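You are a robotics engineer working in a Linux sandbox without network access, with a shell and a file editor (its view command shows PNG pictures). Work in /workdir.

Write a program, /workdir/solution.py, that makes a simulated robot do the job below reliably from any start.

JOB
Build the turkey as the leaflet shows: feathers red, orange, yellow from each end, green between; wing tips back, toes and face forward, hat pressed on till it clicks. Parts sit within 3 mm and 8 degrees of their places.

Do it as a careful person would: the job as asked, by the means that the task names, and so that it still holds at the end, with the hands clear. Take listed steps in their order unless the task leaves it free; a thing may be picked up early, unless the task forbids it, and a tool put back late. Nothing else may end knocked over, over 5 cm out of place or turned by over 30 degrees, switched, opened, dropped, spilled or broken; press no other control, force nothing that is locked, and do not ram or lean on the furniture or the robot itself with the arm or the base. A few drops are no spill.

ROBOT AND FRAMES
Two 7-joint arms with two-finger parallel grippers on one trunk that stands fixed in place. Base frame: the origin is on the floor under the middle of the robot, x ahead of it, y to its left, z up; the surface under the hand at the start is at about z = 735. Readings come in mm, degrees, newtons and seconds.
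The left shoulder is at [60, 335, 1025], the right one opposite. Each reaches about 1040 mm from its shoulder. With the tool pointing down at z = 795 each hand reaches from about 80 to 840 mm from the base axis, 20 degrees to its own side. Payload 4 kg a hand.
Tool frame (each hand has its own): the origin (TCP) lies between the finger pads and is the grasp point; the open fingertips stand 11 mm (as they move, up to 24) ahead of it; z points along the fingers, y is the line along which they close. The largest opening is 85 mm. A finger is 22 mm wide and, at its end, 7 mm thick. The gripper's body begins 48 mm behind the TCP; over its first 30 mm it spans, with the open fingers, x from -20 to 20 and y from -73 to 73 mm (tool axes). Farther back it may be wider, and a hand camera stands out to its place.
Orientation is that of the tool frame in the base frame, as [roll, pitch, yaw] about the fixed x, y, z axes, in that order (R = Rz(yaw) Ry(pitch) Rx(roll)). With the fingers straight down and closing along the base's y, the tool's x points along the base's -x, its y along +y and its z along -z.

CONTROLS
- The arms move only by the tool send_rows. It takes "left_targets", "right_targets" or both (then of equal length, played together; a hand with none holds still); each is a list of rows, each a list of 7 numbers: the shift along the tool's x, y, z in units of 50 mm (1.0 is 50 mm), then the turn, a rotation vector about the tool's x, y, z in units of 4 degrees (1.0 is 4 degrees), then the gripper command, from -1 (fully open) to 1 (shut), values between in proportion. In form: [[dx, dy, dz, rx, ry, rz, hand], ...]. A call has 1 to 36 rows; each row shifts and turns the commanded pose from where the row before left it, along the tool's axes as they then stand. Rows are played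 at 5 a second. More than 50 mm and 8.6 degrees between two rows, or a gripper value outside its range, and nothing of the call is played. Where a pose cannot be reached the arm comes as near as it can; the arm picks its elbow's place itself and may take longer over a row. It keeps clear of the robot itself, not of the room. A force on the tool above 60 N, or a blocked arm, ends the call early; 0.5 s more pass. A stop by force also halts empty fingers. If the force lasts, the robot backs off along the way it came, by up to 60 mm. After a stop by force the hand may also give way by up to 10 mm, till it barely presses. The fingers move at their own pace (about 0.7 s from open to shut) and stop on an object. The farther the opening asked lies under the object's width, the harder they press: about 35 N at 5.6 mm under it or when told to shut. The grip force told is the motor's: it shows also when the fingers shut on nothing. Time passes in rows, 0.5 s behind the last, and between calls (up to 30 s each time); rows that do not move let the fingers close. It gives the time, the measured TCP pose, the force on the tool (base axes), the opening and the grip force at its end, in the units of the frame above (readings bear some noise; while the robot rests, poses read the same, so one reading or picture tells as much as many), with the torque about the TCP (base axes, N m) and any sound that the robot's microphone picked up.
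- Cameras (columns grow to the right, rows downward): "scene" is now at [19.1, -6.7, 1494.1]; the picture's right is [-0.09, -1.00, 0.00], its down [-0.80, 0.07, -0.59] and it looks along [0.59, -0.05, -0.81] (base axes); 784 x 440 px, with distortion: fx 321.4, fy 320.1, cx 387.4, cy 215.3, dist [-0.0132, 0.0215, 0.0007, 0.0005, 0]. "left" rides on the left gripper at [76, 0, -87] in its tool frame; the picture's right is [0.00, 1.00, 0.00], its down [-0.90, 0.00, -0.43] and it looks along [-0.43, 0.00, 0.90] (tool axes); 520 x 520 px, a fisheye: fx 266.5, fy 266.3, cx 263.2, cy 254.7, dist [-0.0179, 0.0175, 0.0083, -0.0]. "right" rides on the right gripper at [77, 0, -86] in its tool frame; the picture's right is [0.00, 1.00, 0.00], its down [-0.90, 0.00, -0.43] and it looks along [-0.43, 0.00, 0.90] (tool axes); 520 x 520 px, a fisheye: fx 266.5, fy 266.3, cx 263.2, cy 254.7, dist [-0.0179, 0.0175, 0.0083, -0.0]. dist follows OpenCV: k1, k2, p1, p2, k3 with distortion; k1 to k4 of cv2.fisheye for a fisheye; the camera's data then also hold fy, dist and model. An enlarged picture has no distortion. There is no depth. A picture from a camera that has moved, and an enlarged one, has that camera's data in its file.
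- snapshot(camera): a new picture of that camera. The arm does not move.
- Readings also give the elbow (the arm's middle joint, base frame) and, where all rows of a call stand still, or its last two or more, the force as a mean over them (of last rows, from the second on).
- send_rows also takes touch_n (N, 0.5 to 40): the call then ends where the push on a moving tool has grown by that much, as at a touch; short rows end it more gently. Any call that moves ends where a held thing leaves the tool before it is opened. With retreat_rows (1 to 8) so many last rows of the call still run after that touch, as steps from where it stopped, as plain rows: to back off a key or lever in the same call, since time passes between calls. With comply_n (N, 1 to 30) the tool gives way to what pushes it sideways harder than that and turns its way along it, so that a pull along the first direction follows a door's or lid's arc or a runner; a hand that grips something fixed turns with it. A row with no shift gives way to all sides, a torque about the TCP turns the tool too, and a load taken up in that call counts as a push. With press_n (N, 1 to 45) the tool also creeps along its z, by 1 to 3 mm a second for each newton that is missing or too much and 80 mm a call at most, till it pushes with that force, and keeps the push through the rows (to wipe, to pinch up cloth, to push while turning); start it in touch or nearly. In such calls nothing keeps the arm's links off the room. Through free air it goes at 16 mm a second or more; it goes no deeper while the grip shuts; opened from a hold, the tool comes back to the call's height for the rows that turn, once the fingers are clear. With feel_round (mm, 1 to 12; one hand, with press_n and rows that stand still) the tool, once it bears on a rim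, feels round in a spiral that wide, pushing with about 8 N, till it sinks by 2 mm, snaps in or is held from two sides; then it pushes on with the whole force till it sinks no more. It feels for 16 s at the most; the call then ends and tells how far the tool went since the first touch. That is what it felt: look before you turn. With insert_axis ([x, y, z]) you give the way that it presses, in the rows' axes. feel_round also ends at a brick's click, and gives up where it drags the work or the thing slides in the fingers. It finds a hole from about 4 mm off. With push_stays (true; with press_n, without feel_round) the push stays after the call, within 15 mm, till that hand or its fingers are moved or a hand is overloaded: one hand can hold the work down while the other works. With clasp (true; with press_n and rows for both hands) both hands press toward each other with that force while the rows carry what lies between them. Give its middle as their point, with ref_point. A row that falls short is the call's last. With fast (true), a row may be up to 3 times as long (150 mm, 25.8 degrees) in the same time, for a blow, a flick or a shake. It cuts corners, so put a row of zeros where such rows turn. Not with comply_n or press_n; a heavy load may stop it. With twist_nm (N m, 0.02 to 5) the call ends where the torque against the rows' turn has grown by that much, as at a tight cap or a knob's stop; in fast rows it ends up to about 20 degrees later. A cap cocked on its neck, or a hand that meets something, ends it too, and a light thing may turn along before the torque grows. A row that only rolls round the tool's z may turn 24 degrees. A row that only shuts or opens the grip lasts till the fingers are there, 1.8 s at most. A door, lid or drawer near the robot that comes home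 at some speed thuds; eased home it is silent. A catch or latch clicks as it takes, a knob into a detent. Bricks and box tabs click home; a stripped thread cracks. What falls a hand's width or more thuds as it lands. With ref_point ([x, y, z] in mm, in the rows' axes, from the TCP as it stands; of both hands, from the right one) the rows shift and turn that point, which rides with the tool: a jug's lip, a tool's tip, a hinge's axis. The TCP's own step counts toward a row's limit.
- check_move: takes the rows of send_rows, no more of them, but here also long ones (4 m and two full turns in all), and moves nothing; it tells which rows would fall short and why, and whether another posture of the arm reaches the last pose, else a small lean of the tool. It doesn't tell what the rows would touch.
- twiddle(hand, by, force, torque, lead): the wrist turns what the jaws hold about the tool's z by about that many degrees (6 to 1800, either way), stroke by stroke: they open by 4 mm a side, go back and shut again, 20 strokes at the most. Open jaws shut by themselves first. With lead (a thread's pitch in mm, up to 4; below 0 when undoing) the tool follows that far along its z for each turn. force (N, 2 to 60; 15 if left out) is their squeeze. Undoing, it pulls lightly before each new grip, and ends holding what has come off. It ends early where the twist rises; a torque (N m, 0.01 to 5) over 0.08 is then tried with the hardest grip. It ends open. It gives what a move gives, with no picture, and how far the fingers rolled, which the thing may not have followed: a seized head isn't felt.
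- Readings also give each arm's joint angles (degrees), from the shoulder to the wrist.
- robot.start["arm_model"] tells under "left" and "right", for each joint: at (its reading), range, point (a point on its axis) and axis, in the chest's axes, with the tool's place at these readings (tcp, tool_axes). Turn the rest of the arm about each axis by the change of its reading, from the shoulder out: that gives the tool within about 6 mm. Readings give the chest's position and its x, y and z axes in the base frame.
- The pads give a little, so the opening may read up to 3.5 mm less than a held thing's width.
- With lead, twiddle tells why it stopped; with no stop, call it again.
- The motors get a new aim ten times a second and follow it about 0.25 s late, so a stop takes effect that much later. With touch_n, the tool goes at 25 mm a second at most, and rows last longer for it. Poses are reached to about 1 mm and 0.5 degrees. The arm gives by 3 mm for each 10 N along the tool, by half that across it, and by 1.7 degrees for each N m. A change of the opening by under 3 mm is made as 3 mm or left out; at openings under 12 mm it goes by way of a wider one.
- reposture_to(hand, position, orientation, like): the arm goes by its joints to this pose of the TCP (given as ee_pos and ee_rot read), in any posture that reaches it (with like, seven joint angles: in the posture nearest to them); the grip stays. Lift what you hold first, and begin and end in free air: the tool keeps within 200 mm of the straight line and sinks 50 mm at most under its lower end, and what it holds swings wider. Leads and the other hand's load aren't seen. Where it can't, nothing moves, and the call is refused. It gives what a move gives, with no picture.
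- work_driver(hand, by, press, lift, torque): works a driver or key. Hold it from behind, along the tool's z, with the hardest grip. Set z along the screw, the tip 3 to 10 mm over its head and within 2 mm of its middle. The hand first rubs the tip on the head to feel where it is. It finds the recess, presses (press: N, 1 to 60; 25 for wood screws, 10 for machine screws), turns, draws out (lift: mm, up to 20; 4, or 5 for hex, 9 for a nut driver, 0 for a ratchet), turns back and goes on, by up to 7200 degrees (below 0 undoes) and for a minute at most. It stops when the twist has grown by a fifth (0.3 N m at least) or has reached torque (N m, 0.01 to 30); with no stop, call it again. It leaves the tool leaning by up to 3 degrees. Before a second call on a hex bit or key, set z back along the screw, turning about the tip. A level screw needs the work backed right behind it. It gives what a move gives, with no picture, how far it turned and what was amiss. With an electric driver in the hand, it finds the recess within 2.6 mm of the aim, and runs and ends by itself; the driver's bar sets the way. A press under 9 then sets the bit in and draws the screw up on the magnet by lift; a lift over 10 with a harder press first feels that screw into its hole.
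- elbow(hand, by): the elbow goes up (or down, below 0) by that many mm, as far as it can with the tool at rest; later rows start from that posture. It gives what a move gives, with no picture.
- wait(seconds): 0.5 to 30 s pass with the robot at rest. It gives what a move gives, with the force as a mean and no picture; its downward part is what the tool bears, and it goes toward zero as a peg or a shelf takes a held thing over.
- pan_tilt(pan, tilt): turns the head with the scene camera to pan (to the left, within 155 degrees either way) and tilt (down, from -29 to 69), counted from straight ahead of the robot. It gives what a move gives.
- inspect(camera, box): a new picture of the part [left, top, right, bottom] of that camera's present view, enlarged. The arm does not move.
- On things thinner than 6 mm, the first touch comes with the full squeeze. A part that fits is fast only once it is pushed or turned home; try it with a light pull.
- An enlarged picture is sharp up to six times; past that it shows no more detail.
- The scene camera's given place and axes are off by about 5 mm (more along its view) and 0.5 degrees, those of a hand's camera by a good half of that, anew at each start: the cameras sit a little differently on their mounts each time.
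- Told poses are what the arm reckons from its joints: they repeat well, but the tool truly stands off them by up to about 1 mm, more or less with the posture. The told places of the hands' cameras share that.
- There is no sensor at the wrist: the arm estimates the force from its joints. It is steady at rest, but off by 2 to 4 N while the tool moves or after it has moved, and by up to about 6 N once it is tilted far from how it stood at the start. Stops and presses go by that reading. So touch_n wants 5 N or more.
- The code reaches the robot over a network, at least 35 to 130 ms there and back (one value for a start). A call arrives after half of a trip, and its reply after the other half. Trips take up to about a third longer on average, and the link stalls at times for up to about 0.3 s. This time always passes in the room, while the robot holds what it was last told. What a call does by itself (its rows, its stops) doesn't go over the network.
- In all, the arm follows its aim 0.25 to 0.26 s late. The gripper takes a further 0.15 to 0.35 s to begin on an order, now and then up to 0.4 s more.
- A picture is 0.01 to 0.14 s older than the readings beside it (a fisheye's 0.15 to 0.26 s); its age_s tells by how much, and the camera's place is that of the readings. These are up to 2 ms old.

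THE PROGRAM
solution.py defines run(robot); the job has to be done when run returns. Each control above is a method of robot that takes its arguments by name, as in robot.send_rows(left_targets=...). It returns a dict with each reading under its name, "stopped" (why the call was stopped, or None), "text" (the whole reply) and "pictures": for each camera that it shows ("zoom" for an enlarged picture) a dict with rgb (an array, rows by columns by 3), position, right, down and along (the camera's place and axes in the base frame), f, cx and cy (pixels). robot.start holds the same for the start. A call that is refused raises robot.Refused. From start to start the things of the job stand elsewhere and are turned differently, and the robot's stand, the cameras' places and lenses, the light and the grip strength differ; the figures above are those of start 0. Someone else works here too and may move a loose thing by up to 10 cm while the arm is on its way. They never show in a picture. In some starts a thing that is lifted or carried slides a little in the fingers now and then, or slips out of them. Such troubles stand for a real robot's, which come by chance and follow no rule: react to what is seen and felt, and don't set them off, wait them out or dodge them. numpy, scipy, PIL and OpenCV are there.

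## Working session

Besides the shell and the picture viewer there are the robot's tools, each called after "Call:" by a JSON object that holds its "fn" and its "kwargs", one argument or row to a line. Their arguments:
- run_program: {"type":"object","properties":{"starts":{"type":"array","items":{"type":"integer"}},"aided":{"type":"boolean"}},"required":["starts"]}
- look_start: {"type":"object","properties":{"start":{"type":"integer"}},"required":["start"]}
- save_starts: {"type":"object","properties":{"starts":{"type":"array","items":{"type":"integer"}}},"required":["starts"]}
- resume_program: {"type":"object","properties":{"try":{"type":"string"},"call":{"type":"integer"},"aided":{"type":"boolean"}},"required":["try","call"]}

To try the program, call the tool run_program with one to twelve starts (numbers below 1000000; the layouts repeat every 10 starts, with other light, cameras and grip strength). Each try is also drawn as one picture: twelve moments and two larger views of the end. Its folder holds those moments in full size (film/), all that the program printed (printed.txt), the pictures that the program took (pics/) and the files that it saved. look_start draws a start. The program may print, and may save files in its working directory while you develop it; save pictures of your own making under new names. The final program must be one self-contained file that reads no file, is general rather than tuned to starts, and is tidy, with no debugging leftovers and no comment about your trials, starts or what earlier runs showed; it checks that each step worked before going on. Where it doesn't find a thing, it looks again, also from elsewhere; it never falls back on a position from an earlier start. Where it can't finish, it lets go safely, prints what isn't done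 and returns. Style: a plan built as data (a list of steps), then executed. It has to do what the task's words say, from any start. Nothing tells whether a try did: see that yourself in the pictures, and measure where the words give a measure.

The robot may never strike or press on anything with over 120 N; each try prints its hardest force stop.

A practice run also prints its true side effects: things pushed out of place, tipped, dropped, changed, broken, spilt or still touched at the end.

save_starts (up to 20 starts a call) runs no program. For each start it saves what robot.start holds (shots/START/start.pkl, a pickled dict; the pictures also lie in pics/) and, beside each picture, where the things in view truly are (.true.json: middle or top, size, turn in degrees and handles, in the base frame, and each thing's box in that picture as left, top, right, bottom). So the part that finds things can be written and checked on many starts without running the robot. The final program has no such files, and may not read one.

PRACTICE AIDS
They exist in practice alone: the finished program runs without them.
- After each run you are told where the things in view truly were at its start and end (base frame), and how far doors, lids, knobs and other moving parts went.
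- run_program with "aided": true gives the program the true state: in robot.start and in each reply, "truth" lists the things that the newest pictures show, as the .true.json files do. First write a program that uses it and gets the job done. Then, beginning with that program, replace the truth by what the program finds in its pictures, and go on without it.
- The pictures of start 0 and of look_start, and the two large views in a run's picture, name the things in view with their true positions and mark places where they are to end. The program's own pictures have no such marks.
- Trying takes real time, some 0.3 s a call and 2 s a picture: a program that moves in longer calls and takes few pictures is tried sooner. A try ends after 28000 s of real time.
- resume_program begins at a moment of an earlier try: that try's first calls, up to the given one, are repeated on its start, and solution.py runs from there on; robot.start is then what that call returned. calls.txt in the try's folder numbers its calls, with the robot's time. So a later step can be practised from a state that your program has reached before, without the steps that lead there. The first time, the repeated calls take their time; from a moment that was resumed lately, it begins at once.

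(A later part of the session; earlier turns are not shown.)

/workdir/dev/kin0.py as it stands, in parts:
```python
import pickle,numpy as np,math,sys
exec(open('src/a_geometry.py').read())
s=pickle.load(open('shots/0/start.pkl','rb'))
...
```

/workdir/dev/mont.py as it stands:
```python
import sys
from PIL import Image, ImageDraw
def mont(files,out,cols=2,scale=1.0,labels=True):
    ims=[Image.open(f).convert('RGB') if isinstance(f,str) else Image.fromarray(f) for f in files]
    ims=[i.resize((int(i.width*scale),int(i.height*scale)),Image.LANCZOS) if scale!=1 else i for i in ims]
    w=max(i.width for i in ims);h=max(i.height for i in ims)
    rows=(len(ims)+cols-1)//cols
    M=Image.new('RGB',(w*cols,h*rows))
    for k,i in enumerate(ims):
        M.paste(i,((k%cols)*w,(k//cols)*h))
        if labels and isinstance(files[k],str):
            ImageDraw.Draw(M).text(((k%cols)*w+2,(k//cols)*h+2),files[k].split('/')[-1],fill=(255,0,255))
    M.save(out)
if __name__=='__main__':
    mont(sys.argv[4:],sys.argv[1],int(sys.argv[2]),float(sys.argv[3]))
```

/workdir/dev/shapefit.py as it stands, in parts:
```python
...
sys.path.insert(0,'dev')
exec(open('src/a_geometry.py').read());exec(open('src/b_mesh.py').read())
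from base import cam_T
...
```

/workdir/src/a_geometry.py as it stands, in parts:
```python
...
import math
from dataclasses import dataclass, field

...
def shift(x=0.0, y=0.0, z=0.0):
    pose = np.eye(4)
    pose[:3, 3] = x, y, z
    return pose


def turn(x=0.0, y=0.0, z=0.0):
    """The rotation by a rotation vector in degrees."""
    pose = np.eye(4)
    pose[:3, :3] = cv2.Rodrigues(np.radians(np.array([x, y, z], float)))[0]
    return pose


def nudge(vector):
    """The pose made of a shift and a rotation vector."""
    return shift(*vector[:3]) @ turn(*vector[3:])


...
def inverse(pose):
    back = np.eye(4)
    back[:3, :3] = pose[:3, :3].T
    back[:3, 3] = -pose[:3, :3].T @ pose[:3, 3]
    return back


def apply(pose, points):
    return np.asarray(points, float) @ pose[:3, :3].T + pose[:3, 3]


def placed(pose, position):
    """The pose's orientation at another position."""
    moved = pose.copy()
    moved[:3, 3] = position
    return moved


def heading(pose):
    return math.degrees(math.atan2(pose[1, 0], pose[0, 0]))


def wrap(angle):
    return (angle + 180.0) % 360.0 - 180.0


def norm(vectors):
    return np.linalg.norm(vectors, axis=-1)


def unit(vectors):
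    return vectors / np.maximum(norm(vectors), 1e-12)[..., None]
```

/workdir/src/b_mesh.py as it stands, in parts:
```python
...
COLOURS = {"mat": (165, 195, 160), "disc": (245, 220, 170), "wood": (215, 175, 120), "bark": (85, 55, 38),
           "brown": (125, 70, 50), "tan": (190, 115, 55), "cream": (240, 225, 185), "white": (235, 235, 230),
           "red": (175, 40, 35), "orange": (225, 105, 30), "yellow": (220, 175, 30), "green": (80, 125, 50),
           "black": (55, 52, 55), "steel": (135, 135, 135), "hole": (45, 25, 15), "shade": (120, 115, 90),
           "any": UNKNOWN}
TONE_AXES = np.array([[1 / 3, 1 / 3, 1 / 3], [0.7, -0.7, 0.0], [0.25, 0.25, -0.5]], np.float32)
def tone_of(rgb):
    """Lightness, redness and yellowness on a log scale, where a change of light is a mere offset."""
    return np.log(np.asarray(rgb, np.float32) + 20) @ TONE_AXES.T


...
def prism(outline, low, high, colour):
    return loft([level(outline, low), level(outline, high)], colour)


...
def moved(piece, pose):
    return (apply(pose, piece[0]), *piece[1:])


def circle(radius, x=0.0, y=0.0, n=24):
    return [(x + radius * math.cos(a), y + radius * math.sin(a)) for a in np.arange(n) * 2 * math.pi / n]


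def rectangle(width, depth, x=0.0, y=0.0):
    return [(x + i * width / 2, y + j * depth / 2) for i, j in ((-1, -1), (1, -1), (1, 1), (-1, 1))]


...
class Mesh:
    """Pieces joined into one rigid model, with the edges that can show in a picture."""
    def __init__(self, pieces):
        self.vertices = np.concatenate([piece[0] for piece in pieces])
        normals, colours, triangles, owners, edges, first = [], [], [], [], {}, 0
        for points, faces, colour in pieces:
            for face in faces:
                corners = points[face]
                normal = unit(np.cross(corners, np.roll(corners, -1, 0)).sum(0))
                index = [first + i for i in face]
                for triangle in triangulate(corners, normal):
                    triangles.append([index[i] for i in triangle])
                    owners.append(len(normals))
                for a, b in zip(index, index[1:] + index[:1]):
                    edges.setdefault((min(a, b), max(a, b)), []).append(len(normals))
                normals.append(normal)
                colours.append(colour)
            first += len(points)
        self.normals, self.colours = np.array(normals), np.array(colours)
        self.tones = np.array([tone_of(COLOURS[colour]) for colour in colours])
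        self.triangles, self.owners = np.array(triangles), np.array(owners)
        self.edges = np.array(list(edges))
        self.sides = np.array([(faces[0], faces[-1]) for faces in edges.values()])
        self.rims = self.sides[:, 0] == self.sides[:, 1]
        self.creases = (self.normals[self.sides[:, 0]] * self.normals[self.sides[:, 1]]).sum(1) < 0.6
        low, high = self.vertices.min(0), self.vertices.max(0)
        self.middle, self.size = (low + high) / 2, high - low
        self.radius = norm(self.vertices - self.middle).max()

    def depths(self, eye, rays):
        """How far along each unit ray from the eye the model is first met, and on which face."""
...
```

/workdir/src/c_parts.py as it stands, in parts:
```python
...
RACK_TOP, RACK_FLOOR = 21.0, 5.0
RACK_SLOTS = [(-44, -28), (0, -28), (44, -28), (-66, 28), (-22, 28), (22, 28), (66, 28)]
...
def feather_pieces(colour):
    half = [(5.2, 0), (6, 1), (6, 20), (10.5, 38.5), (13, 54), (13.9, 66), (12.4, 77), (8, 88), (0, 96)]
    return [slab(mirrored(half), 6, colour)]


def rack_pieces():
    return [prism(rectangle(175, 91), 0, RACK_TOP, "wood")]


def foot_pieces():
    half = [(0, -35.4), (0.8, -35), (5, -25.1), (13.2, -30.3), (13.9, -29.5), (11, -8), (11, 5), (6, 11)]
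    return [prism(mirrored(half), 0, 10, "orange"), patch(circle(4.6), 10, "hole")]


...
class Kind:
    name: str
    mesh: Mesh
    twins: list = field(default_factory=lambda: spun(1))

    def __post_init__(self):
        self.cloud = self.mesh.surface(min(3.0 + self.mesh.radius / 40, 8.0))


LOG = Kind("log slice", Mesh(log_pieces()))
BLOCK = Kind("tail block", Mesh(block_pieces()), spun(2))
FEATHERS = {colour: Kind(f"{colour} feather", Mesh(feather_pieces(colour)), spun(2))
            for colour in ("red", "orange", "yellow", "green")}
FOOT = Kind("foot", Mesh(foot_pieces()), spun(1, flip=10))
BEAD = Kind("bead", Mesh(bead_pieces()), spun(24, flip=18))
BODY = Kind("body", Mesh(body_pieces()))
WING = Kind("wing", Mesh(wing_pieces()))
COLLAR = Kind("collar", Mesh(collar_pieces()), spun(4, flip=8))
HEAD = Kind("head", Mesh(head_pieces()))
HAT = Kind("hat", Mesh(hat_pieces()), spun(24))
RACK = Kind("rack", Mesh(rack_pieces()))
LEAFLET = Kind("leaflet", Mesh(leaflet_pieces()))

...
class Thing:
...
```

View /workdir/dev/m.png

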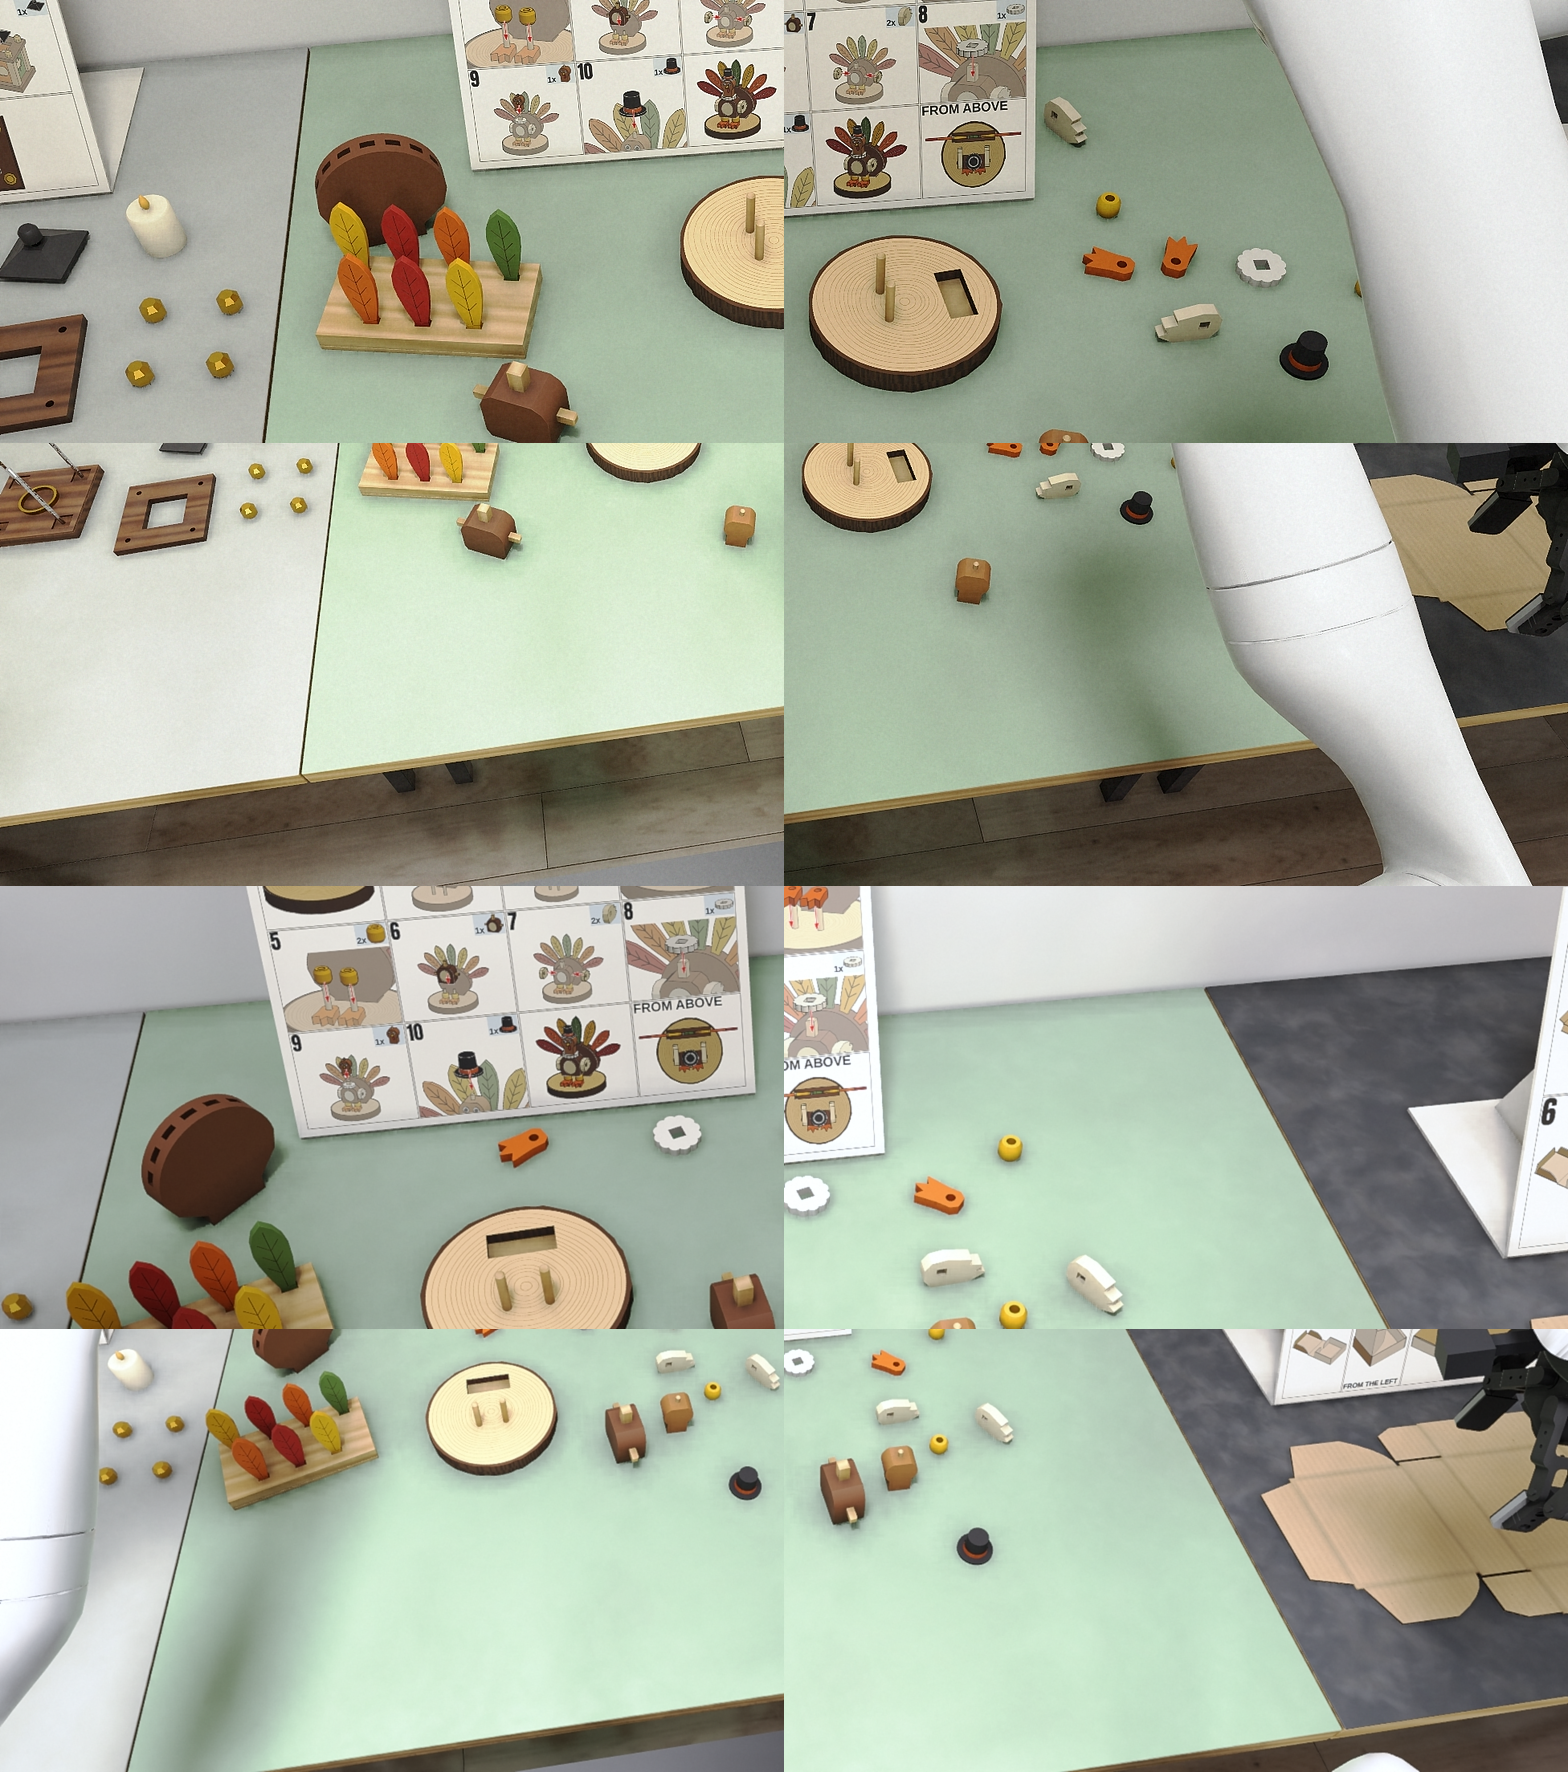

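```bash
cd /workdir && cat > src/d_vision.py <<'E'
# ----------------------------------------------------------------------------- matching models to pictures

MAT = tone_of(COLOURS["mat"])
HUE_WEIGHT = np.array([1.0, 3.0, 2.0], np.float32)
SEARCH = 13


@dataclass(eq=False)
class View:
    """A picture without distortion; spread tells how far its camera may be from the given pose."""
    tones: np.ndarray
    pose: np.ndarray
    f: float
    centre: np.ndarray
    spread: tuple = (0.01,) * 6

    @property
    def eye(self):
        return self.pose[:3, 3]

    def project(self, points):
        local = apply(inverse(self.pose), points)
        return local[..., :2] / np.maximum(local[..., 2:], 1.0) * self.f + self.centre

    def rays(self, pixels):
        flat = (np.asarray(pixels) - self.centre) / self.f
        return unit(np.concatenate([flat, np.ones_like(flat[..., :1])], -1)) @ self.pose[:3, :3].T

    def at_height(self, pixels, z):
        rays = self.rays(pixels)
        return self.eye + rays * (z - self.eye[2]) / np.minimum(rays[..., 2:], -0.05)

    def scale_at(self, point):
        return self.f / max(apply(inverse(self.pose), point)[2], 40.0)

    def shows(self, pixels, margin=3):
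        return ((pixels > margin) & (pixels < np.array(self.tones.shape[1::-1]) - 1 - margin)).all(-1)

    def read(self, pixels):
        grid = np.asarray(pixels, np.float32).reshape(-1, pixels.shape[-2], 2)
        tones = cv2.remap(self.tones, grid, None, cv2.INTER_LINEAR, borderMode=cv2.BORDER_REPLICATE)
        return tones.reshape(*pixels.shape[:-1], -1)

    def around(self, point, radius, scale):
        """The part of the picture round a point, at no more than that many pixels per mm."""
        size = np.array(self.tones.shape[1::-1])
        middle, half = self.project(point), 1.3 * radius * self.scale_at(point)
        low = np.clip(middle - half, 0, size - 16).astype(int)
        high = np.clip(middle + half, low + 16, size).astype(int)
        factor = min(scale / self.scale_at(point), 1.0)
        factor = max(factor, 4 / (high - low).min())
        tones = cv2.resize(self.tones[low[1]:high[1], low[0]:high[0]], None, fx=factor, fy=factor,
                           interpolation=cv2.INTER_AREA)
        return View(cv2.GaussianBlur(tones, (0, 0), 0.8), self.pose, self.f * factor,
                    (self.centre - low + 0.5) * factor - 0.5, self.spread)


def cast(view, pixels, scene):
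    """What should show at these pixels: its depth, which thing of the scene it is, and its tone."""
    rays = view.rays(pixels)
    depth, owner, tones = np.full(len(rays), np.inf), np.full(len(rays), -1), np.tile(MAT, (len(rays), 1))
    for index, thing in enumerate(scene):
        mesh, axes = thing.kind.mesh, thing.pose[:3, :3]
        met, face = mesh.depths((view.eye - thing.pose[:3, 3]) @ axes, rays @ axes)
        nearer = met < depth
        if nearer.any():
            depth[nearer], owner[nearer], tones[nearer] = met[nearer], index, mesh.tones[face[nearer]]
            tones[nearer, 0] -= 0.3 * (1 - np.maximum(mesh.normals[face[nearer]] @ axes[2], -0.5))
    return depth, owner, tones


@dataclass
class Edges:
    """Points on the edges of a thing that a view should show, and the change of tone across each."""
    points: np.ndarray
    pixels: np.ndarray
    normals: np.ndarray
    contrast: np.ndarray
    weights: np.ndarray


def edges_of(thing, view, scene, most=260):
    mesh = thing.kind.mesh
    ends = mesh.vertices[mesh.edges]
    facing = ((apply(inverse(thing.pose), view.eye) - ends[:, :1]) * mesh.normals[mesh.sides]).sum(2) > 0
    shown = (facing[:, 0] != facing[:, 1]) | (facing.all(1) & (mesh.rims | mesh.creases))
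    ends = apply(thing.pose, ends[shown])
    spans = np.diff(view.project(ends), axis=1)[:, 0]
    lengths = np.minimum(norm(spans), 1500.0)
    marks = np.arange(1.0, lengths.sum(), 2.0)
    edge = np.searchsorted(np.cumsum(lengths), marks)
    share = (np.cumsum(lengths)[edge] - marks) / lengths[edge]
    points = ends[edge, 1] + (ends[edge, 0] - ends[edge, 1]) * share[:, None]
    chosen = np.flatnonzero(view.shows(view.project(points)))
    stride = math.ceil(len(chosen) / most) or 1
    points, edge = points[chosen[::stride]], edge[chosen[::stride]]
    pixels, normals = view.project(points), unit(spans[edge])[:, ::-1] * (-1, 1)
    depth, _, tones = cast(view, np.concatenate([pixels, pixels + 1.5 * normals, pixels - 1.5 * normals]), scene)
    _, ahead, behind = np.split(tones, 3)
    contrast = np.nan_to_num(ahead - behind) * HUE_WEIGHT
    contrast[norm(contrast) < 0.15] = 0
    weights = np.where(contrast.any(1), 1.0, 0.3) * np.where(mesh.rough[shown][edge], 0.1, 1.0)
    weights *= 2.0 * stride / view.scale_at(thing.middle)
    free = depth[:len(points)] > norm(points - view.eye) - 0.6
    return Edges(points[free], pixels[free], normals[free], contrast[free], weights[free])


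def edge_peaks(edges, view, reach):
    """Looks across each edge for steps of tone: where they lie, in pixels, and how well they suit."""
    steps = np.arange(-reach - 3.0, reach + 4)
    across = edges.pixels[:, None] + steps[:, None] * edges.normals[:, None]
    along = edges.normals[:, None, ::-1] * (-1.5, 1.5)
    line = (view.read(across - along) + view.read(across) + view.read(across + along)) / 3
    slope = norm(line[:, 3:-1] - line[:, 1:-3])
    before, peak, after = slope[:, :-2], slope[:, 1:-1], slope[:, 2:]
    places = steps[3:-3] + 0.5 * (before - after) / np.minimum(before - 2 * peak + after, -1e-6)
    change = (line[:, 5:-1] - line[:, 1:-5]) * HUE_WEIGHT
    expected = norm(edges.contrast)[:, None]
    agreement = np.maximum((unit(change) * unit(edges.contrast)[:, None]).sum(2), 0)
    suits = np.where(expected > 0, agreement ** 2 * np.minimum(norm(change) / (0.3 * expected + 1e-6), 1), 0.6)
    found = (peak > before) & (peak >= after) & view.shows(across[:, 3:-3], 1)
    return np.where(found, places, 0), np.where(found, suits * peak ** 2 / (peak ** 2 + 0.04 ** 2), 0)


@dataclass(eq=False)
class Play:
    """Things that may be off together, by about spread: mm along and degrees about the frame's axes."""
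    things: list
    frame: np.ndarray
    spread: tuple


def levers(frame, points, gradients):
    """How the pixels across the edges follow a nudge of a frame that carries the points."""
    gradients = gradients @ frame[:3, :3]
    return np.c_[gradients, np.radians(np.cross(apply(inverse(frame), points), gradients))]


def fit(views, plays, scene, reaches=(8.0, 3.0, 1.2)):
    """Moves things and cameras till the edges of the models lie on those of the pictures."""
    things = list(dict.fromkeys(thing for play in plays for thing in play.things))
    stiffness = np.concatenate([item.spread for item in plays + views]) ** -2.0
    total = np.zeros(len(stiffness))
    for reach in reaches:
        rows = []
        for (index, whole), thing in itertools.product(enumerate(views, len(plays)), things):
            view = whole.around(thing.middle, thing.kind.mesh.radius + 2 * reach, (SEARCH - 2) / reach)
            edges = edges_of(thing, view, scene)
            if not len(edges.points):
                continue
            local = apply(inverse(view.pose), edges.points)
            gradients = np.c_[edges.normals, -(edges.normals * local[:, :2]).sum(1) / local[:, 2]]
            gradients = gradients * view.f / local[:, 2:] @ view.pose[:3, :3].T
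            slopes = np.zeros((len(local), len(total) // 6, 6))
            slopes[:, index] = -levers(view.pose, edges.points, gradients)
            for k, play in enumerate(plays):
                if thing in play.things:
                    slopes[:, k] = levers(play.frame, edges.points, gradients)
            scale = view.scale_at(thing.middle)
            rows.append((slopes.reshape(len(local), -1), *edge_peaks(edges, view, SEARCH), edges.weights / 6,
                         np.full(len(local), min(reach * scale, SEARCH)),
                         np.full(len(local), math.hypot(0.35, 0.12 * scale))))
        if not rows:
            return
        slopes, places, suits, weights, radii, noise = (np.concatenate(column) for column in zip(*rows))
        step = np.zeros(len(total))
        for narrowing in np.geomspace(0.6, 0.15, 12):
            width = np.maximum(radii * narrowing, 0.8)
            pulls = suits * np.exp(-0.5 * ((places - (slopes @ step)[:, None]) / width[:, None]) ** 2)
            trust = weights / (pulls.sum(1) + 0.15) / (noise ** 2 + (0.2 * width) ** 2)
            step = np.linalg.solve(slopes.T * (trust * pulls.sum(1)) @ slopes + np.diag(stiffness),
                                   slopes.T @ (trust * (pulls * places).sum(1)) - stiffness * total)
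        total += step
        for play, vector in zip(plays, step.reshape(-1, 6)):
            motion = play.frame @ nudge(vector) @ inverse(play.frame)
            play.frame = motion @ play.frame
            for thing in play.things:
                thing.pose = motion @ thing.pose
        for view, vector in zip(views, step.reshape(-1, 6)[len(plays):]):
            view.pose = view.pose @ nudge(vector)


def support(thing, views, scene, slack=0.6):
    """The share of the thing's visible edges that the pictures confirm."""
    confirmed, expected = 0.0, 8.0
    for whole in views:
        view = whole.around(thing.middle, thing.kind.mesh.radius + 5, 2 / slack)
        edges = edges_of(thing, view, scene)
        if len(edges.points):
            places, suits = edge_peaks(edges, view, 4)
            width = max(slack * view.scale_at(thing.middle), 1.0)
            confirmed += edges.weights @ (suits * np.exp(-0.5 * (places / width) ** 2)).max(1)
            expected += edges.weights.sum()
    return confirmed / expected


def likeness(tones, expected):
    """How well tones, taken relative to the mat's, suit the expected ones."""
    tolerance = np.array([0.4, 0.06, 0.06]) + np.array([0.2, 0.25, 0.25]) * abs(expected)
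    return np.exp(-0.5 * (((tones - expected) / tolerance) ** 2).sum(-1))


def colouring(thing, whole, scene, mat):
    """How well the picture's colours suit the thing's faces."""
    view = whole.around(thing.middle, thing.kind.mesh.radius, 30 / thing.kind.mesh.radius)
    pixels = np.stack(np.meshgrid(*(np.arange(1.0, n - 1, 2) for n in view.tones.shape[1::-1])), -1).reshape(-1, 2)
    _, owner, tones = cast(view, pixels, scene)
    own = (owner == scene.index(thing)) & ~np.isnan(tones[:, 0])
    return likeness(view.read(pixels[own]) - mat, tones[own] - MAT).mean() if own.sum() > 8 else 0.0


def standing(kind, rest, yaw, middle, table):
    """The pose of a part that lies on the table that way up, with its middle over that point."""
    pose = turn(z=yaw) @ rest
    corners = apply(pose, kind.mesh.vertices)
    return placed(pose, np.r_[middle[:2] - apply(pose, kind.mesh.middle)[:2], table - corners[:, 2].min()])


def proposals(kind, whole, poses, scene, reach):
    """Slides the model over the picture from each of the poses; gives the best poses first."""
    middle = apply(poses[0], kind.mesh.middle)
    view = whole.around(middle, kind.mesh.radius + reach, max(26 / kind.mesh.radius, 0.3))
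    slopes = np.stack(np.gradient(cv2.GaussianBlur(view.tones * HUE_WEIGHT, (0, 0), 1.0), axis=(1, 0)), -2)
    slopes = slopes.reshape(*slopes.shape[:2], 6)
    span = math.ceil(reach * view.scale_at(middle))
    slopes = np.pad(slopes / (norm(slopes)[..., None] + 0.04), ((span, span), (span, span), (0, 0)))
    windows = np.lib.stride_tricks.sliding_window_view(slopes.astype(np.float32), (2 * span + 1,) * 2, (0, 1))
    results = []
    for pose in poses:
        thing = Thing(kind, pose)
        edges = edges_of(thing, view, scene + [thing], 120)
        wanted = (edges.normals[:, :, None] * unit(edges.contrast)[:, None]).reshape(-1, 6) * edges.weights[:, None]
        columns, rows = np.round(edges.pixels).astype(int).T
        scores = np.tensordot(wanted.astype(np.float32), windows[rows, columns], 2)
        offset = np.array(np.unravel_index(scores.argmax(), scores.shape))[::-1] - span
        spot = view.at_height(view.project(thing.middle) + offset, thing.middle[2])
        results.append((scores.max() / (norm(wanted).sum() + 0.3 * kind.mesh.radius),
                        shift(*(spot - thing.middle)) @ pose))
    return [pose for _, pose in sorted(results, key=lambda result: -result[0])]


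def gap(kind, pose, other):
    """The distance and the angle between two poses of a part, not counting its symmetries."""
    steps = inverse(pose) @ other @ np.array(kind.twins)
    angles = np.degrees(np.arccos(np.clip((np.trace(steps, axis1=1, axis2=2) - 2) / 2, -1, 1)))
    return norm(apply(steps[angles.argmin()], kind.mesh.middle) - kind.mesh.middle), angles.min()


def on_table(thing, doubt=5.0):
    return Play([thing], shift(*thing.middle), (doubt, doubt, 0.8, 0.15, 0.15, 2 * doubt))


def recognise(kind, view, poses, scene, reach, mat, tries=4):
    """The best match for a part near the given poses, and its rating between 0 and 1."""
    starts, best = [], (0.0, None)
    for pose in proposals(kind, view, poses, scene, reach):
        if len(starts) < tries and all(gap(kind, pose, other)[1] > 25 for other in starts):
            starts.append(pose)
    coarse = min(kind.mesh.radius / 5, 12.0)
    for pose in starts:
        thing, steady = Thing(kind, pose), replace(view, spread=(0.01,) * 6)
        fit([steady], [on_table(thing)], scene + [thing], (coarse, 3.0, 1.5))
        rating = support(thing, [steady], scene + [thing], 0.8) * colouring(thing, steady, scene + [thing], mat) ** 0.5
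        if rating > best[0]:
            best = rating, thing
    return best


def sightings(kind, view, scene, mat, table, allowed, most):
    """Spots on the table where the picture has the part's colour with the mat round it, best first."""
    middle = view.at_height(np.array(view.tones.shape[1::-1]) / 2, table)
    small = view.around(middle, 1e4, 6 / min(kind.mesh.radius, 30))
    radius = kind.mesh.radius * small.scale_at(middle)
    pixels = np.stack(np.meshgrid(*(np.arange(n) for n in small.tones.shape[1::-1])), -1)
    spots = small.at_height(pixels, table + min(kind.mesh.size) / 2 + kind.mesh.middle[2] / 2)
    unexplained = cast(small, pixels.reshape(-1, 2), scene)[1].reshape(pixels.shape[:2]) < 0
    colour = likeness(small.tones - mat, tone_of(COLOURS[kind.colour]) - MAT - (0.15, 0, 0)) * unexplained
    bare = cv2.GaussianBlur(likeness(small.tones - mat, np.zeros(3)), (0, 0), radius)
    heat = cv2.GaussianBlur(colour, (0, 0), 0.4 * radius) * np.minimum(bare / 0.35, 1) ** 2 * allowed(spots)
    peaks = (heat == cv2.dilate(heat, np.ones((int(radius) | 1,) * 2))) & (heat > 0.03)
    return spots[peaks][np.argsort(-heat[peaks])[:most]]


E
python3 - <<'E'
import re
s=open('src/a_geometry.py').read()
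s=s.replace('from dataclasses import dataclass, field','from dataclasses import dataclass, field, replace');open('src/a_geometry.py','w').write(s)
s=open('src/b_mesh.py').read()
s=s.replace("        low, high = self.vertices.min(0), self.vertices.max(0)\n","        self.rough = (self.colours[self.sides] == \"bark\").any(1)\n        low, high = self.vertices.min(0), self.vertices.max(0)\n");open('src/b_mesh.py','w').write(s)
s=open('src/c_parts.py').read()
s=s.replace('''    mesh: Mesh
    twins''','''    mesh: Mesh
    colour: str
    twins''')
for k,c in dict(log='disc',block='brown',foot='orange',bead='yellow',body='brown',wing='cream',collar='white',head='tan',hat='black',rack='wood',leaflet='white').items():
    s=s.replace(f'Mesh({k}_pieces())',f'Mesh({k}_pieces()), "{c}"')
s=s.replace('Mesh(feather_pieces(colour)),','Mesh(feather_pieces(colour)), colour,')
s=s.replace('''    return [prism(rectangle(175, 91), 0, RACK_TOP, "wood")]
''','''    return [prism(rectangle(175, 91), 0, RACK_TOP, "wood")]


def full_rack_pieces():
    feather, = feather_pieces("orange")
    return rack_pieces() + [moved(feather, shift(x, y, RACK_FLOOR)) for x, y in RACK_SLOTS]
''')
s=s.replace('LEAFLET = Kind','FULL_RACK = Kind("rack", Mesh(full_rack_pieces()), "wood")\nLEAFLET = Kind')
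open('src/c_parts.py','w').write(s)
E
cat > dev/lib.py <<'E'
import sys,pickle,glob,time,json
sys.path.insert(0,'/workdir/dev')
for f in sorted(glob.glob('/workdir/src/*.py')): exec(compile(open(f).read(),f,'exec'))
from mont import mont
np.set_printoptions(suppress=True,precision=2,linewidth=170)
def camT(p):
    T=shift(*p['position']);U,_,V=np.linalg.svd(np.stack([p['right'],p['down'],p['along']],1));T[:3,:3]=U@V;return T
def mkview(p,corr=None):
    return View(tone_of(p['rgb']),camT(p)@(np.eye(4) if corr is None else nudge(corr)),p['f'],np.array([p['cx'],p['cy']]))
def rgb_of(view):
    return np.clip(np.exp(view.tones@np.linalg.inv(TONE_AXES).T)-20,0,255).astype(np.uint8)
def overlay(view,things,scene,k=1,labels=None):
    im=cv2.resize(rgb_of(view),None,fx=k,fy=k)
    for j,t in enumerate(things):
        e=edges_of(t,view,scene,500)
        if not len(e.points): continue
        pl,su=edge_peaks(e,replace(view,tones=cv2.GaussianBlur(view.tones,(0,0),.8)),4)
        ok=(su*(abs(pl)<max(1.2,0.4*view.scale_at(t.middle)))).max(1)
        for p,o in zip(e.pixels,ok): cv2.circle(im,tuple(np.round((p+.5)*k-.5).astype(int).tolist()),1,(0,0,255) if o>0.3 else (255,0,255),-1)
        if labels: cv2.putText(im,labels[j],tuple((view.project(t.middle)*k+[12,-12]).astype(int).tolist()),0,0.45,(255,0,0),1)
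    return im
E
cat > dev/t_find.py <<'E'
exec(open('/workdir/dev/lib.py').read())
def mosaic(views,f=1100):
    lo=np.min([-v.centre/v.f for v in views],0);hi=np.max([(np.array(v.tones.shape[1::-1])-v.centre)/v.f for v in views],0)
    size=((hi-lo)*f).astype(int);S=np.zeros((size[1],size[0],3),np.float32);W=np.zeros((size[1],size[0],1),np.float32)
    for v in views:
        k=f/v.f;M=np.array([[k,0,-v.centre[0]*k-lo[0]*f],[0,k,-v.centre[1]*k-lo[1]*f]])
        h,w=v.tones.shape[:2];wt=np.outer(np.minimum(np.arange(h),np.arange(h)[::-1]).clip(0,40),np.minimum(np.arange(w),np.arange(w)[::-1]).clip(0,40)).astype(np.float32)
        t=cv2.warpAffine(v.tones,M,tuple(size.tolist()));wt=cv2.warpAffine(wt,M,tuple(size.tolist()))[...,None]
        both=(wt[...,0]>0)&(W[...,0]>0)
        if both.any(): t+=np.median(S[both]/W[both]-t[both],0)
        S+=t*wt;W+=wt
    return View(np.where(W>0,S/np.maximum(W,1e-6),4.0).astype(np.float32),views[0].pose,f,-lo*f)
ims=[]
for n in eval(sys.argv[1]):
    L=pickle.load(open(f'/workdir/runs/008_start{n}/log.pkl','rb'));t0=time.time()
    V=mosaic([mkview(l['pic']) for l in L[1:5]]);table=735
    G=np.array([(x,y,735) for x in range(330,700,10) for y in range(-400,150,10)],float)
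    mat=np.median(V.read(V.project(G)),0)
    scene=[];labels=[];out=[]
    allowed=lambda s:(s[...,0]>230)&(s[...,0]<1020)&(s[...,1]>-700)&(s[...,1]<430)
    for kind,cnt in [(LEAFLET,1),(LOG,1),(FULL_RACK,1),(BLOCK,1),(BODY,1),(HEAD,1),(HAT,1),(FOOT,2),(BEAD,2),(WING,2),(COLLAR,1)]:
        R=[];t1=time.time()
        if kind is LEAFLET:
            S=mkview(L[0]['pic'])
            m2=np.median(S.read(S.project(G)),0)
            R=[recognise(kind,S,[standing(kind,np.eye(4),-90+y,np.array([900,-40.]),735) for y in range(-20,21,4)],scene,220,m2)]
        else:
            nt=len([t for t in kind.twins if t[2,2]>0])
            for s in sightings(kind,V,scene,mat,table,allowed,cnt+2):
                R.append(recognise(kind,V,[standing(kind,np.eye(4),y,s,table) for y in np.arange(0,360/nt,12)],scene,kind.mesh.radius*0.7,mat))
        R=sorted([r for r in R if r[1]],key=lambda r:-r[0])
        for r,t in R[:cnt]: scene.append(t);labels.append(f'{t.kind.name} {r:.2f}')
        out.append(f"{kind.name[:5]} "+'/'.join(f'{r*100:.0f}' for r,_ in R)+f'({time.time()-t1:.1f})')
    print(n,' '.join(out),round(time.time()-t0,1))
    T=json.load(open(f'/workdir/shots/{n}/pics/000_scene.true.json'))['things']
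    for t in T:
        if 'feather' in t['name']: continue
        b=min(scene,key=lambda s:norm(s.middle[:2]-t['centre'][:2]))
        print('   ',b.kind.name[:4],(b.middle-t['centre'])[:2].round(),round(wrap(heading(b.pose)-t['yaw'])),end='')
    print()
    pickle.dump([(t.kind.name,t.pose) for t in scene],open(f'/workdir/dev/lay{n}.pkl','wb'))
    im=overlay(V,scene,scene,1,labels);c=V.project(np.array([[1000,450,800],[300,-700,735.]]));ims.append(im[max(0,int(c[0,1])):int(c[1,1])-150,max(0,int(c[0,0])):int(c[1,0])-250])
mont(ims,'/workdir/dev/m.png',2,0.8)
E
python3 dev/t_find.py "[0,5,9,3]"
```

```text
0 leafl 21(0.2) log s 69/3/3(0.6) rack 39/2/2(0.6) tail  71/7/6(0.4) body 56/9/7(0.4) head 41/13/9(0.4) hat 5/2/1(0.1) foot 52/45/3/2(0.5) bead 41/31/13/13(0.2) wing 7/7/6/2(0.4) colla 7/6/0(0.2) 4.3
    log  [ 8. -1.] 0    tail [12.  0.] 180    foot [ 8. -1.] 0    bead [ 8. -1.] -99    bead [-52.   2.] -114    foot [ 9. -1.] 0    bead [ 8. -0.] 14    foot [43. 52.] 83    body [ 9. -0.] 0
5 leafl 29(0.1) log s 74/4/4(0.6) rack 41/2/1(0.6) tail  70/7/7(0.4) body 58/12/8(0.4) head 56/13/12(0.4) hat 45/5/4(0.1) foot 61/56/6/3(0.4) bead 52/16/14/13(0.2) wing 53/8/7/6(0.4) colla 2/1/1(0.2) 4.1
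    log  [  4. -10.] 0    tail [  5. -10.] 180    foot [  8. -14.] 0    hat [-64.  72.] -136    bead [-111.  -24.] 156    foot [  8. -15.] 0    bead [  9. -14.] -141    wing [  7. -15.] -90    body [  4. -10.] 0
9 leafl 28(0.2) log s 71/4/2(0.6) rack 36/3/2(0.7) tail  72/9/2(0.4) body 52/7/3(0.4) head 50/11/9(0.4) hat 5/2/2(0.1) foot 50/41/5/3(0.6) bead 36/33(0.2) wing 48/43/4/4(0.5) colla 6/5/4(0.2) 4.2
    log  [ 0. -4.] 0    tail [ 1. -4.] 180    foot [-2. -6.] 0    bead [-2. -3.] -174    wing [-2. -3.] -90    foot [-3. -4.] 0    bead [-2. -4.] -94    wing [-2. -2.] -90    body [-0. -4.] -1
3 leafl 23(0.1) log s 75/4/3(0.6) rack 40/3/2(0.6) tail  74/8/6(0.4) body 65/11/4(0.3) head 50/16/12(0.4) hat 6/2/1(0.1) foot 43/38/6/4(0.4) bead 43/36(0.2) wing 42/35/6/5(0.4) colla 7/7/6(0.2) 4.2
    log  [ 2. 11.] 0    tail [ 3. 13.] -180    foot [ 4. 10.] 0    bead [ 6. 11.] -126    wing [ 3. 10.] -90    foot [ 6. 10.] 1    bead [5. 9.] 143    wing [5. 8.] -90    body [6. 9.] 0
```

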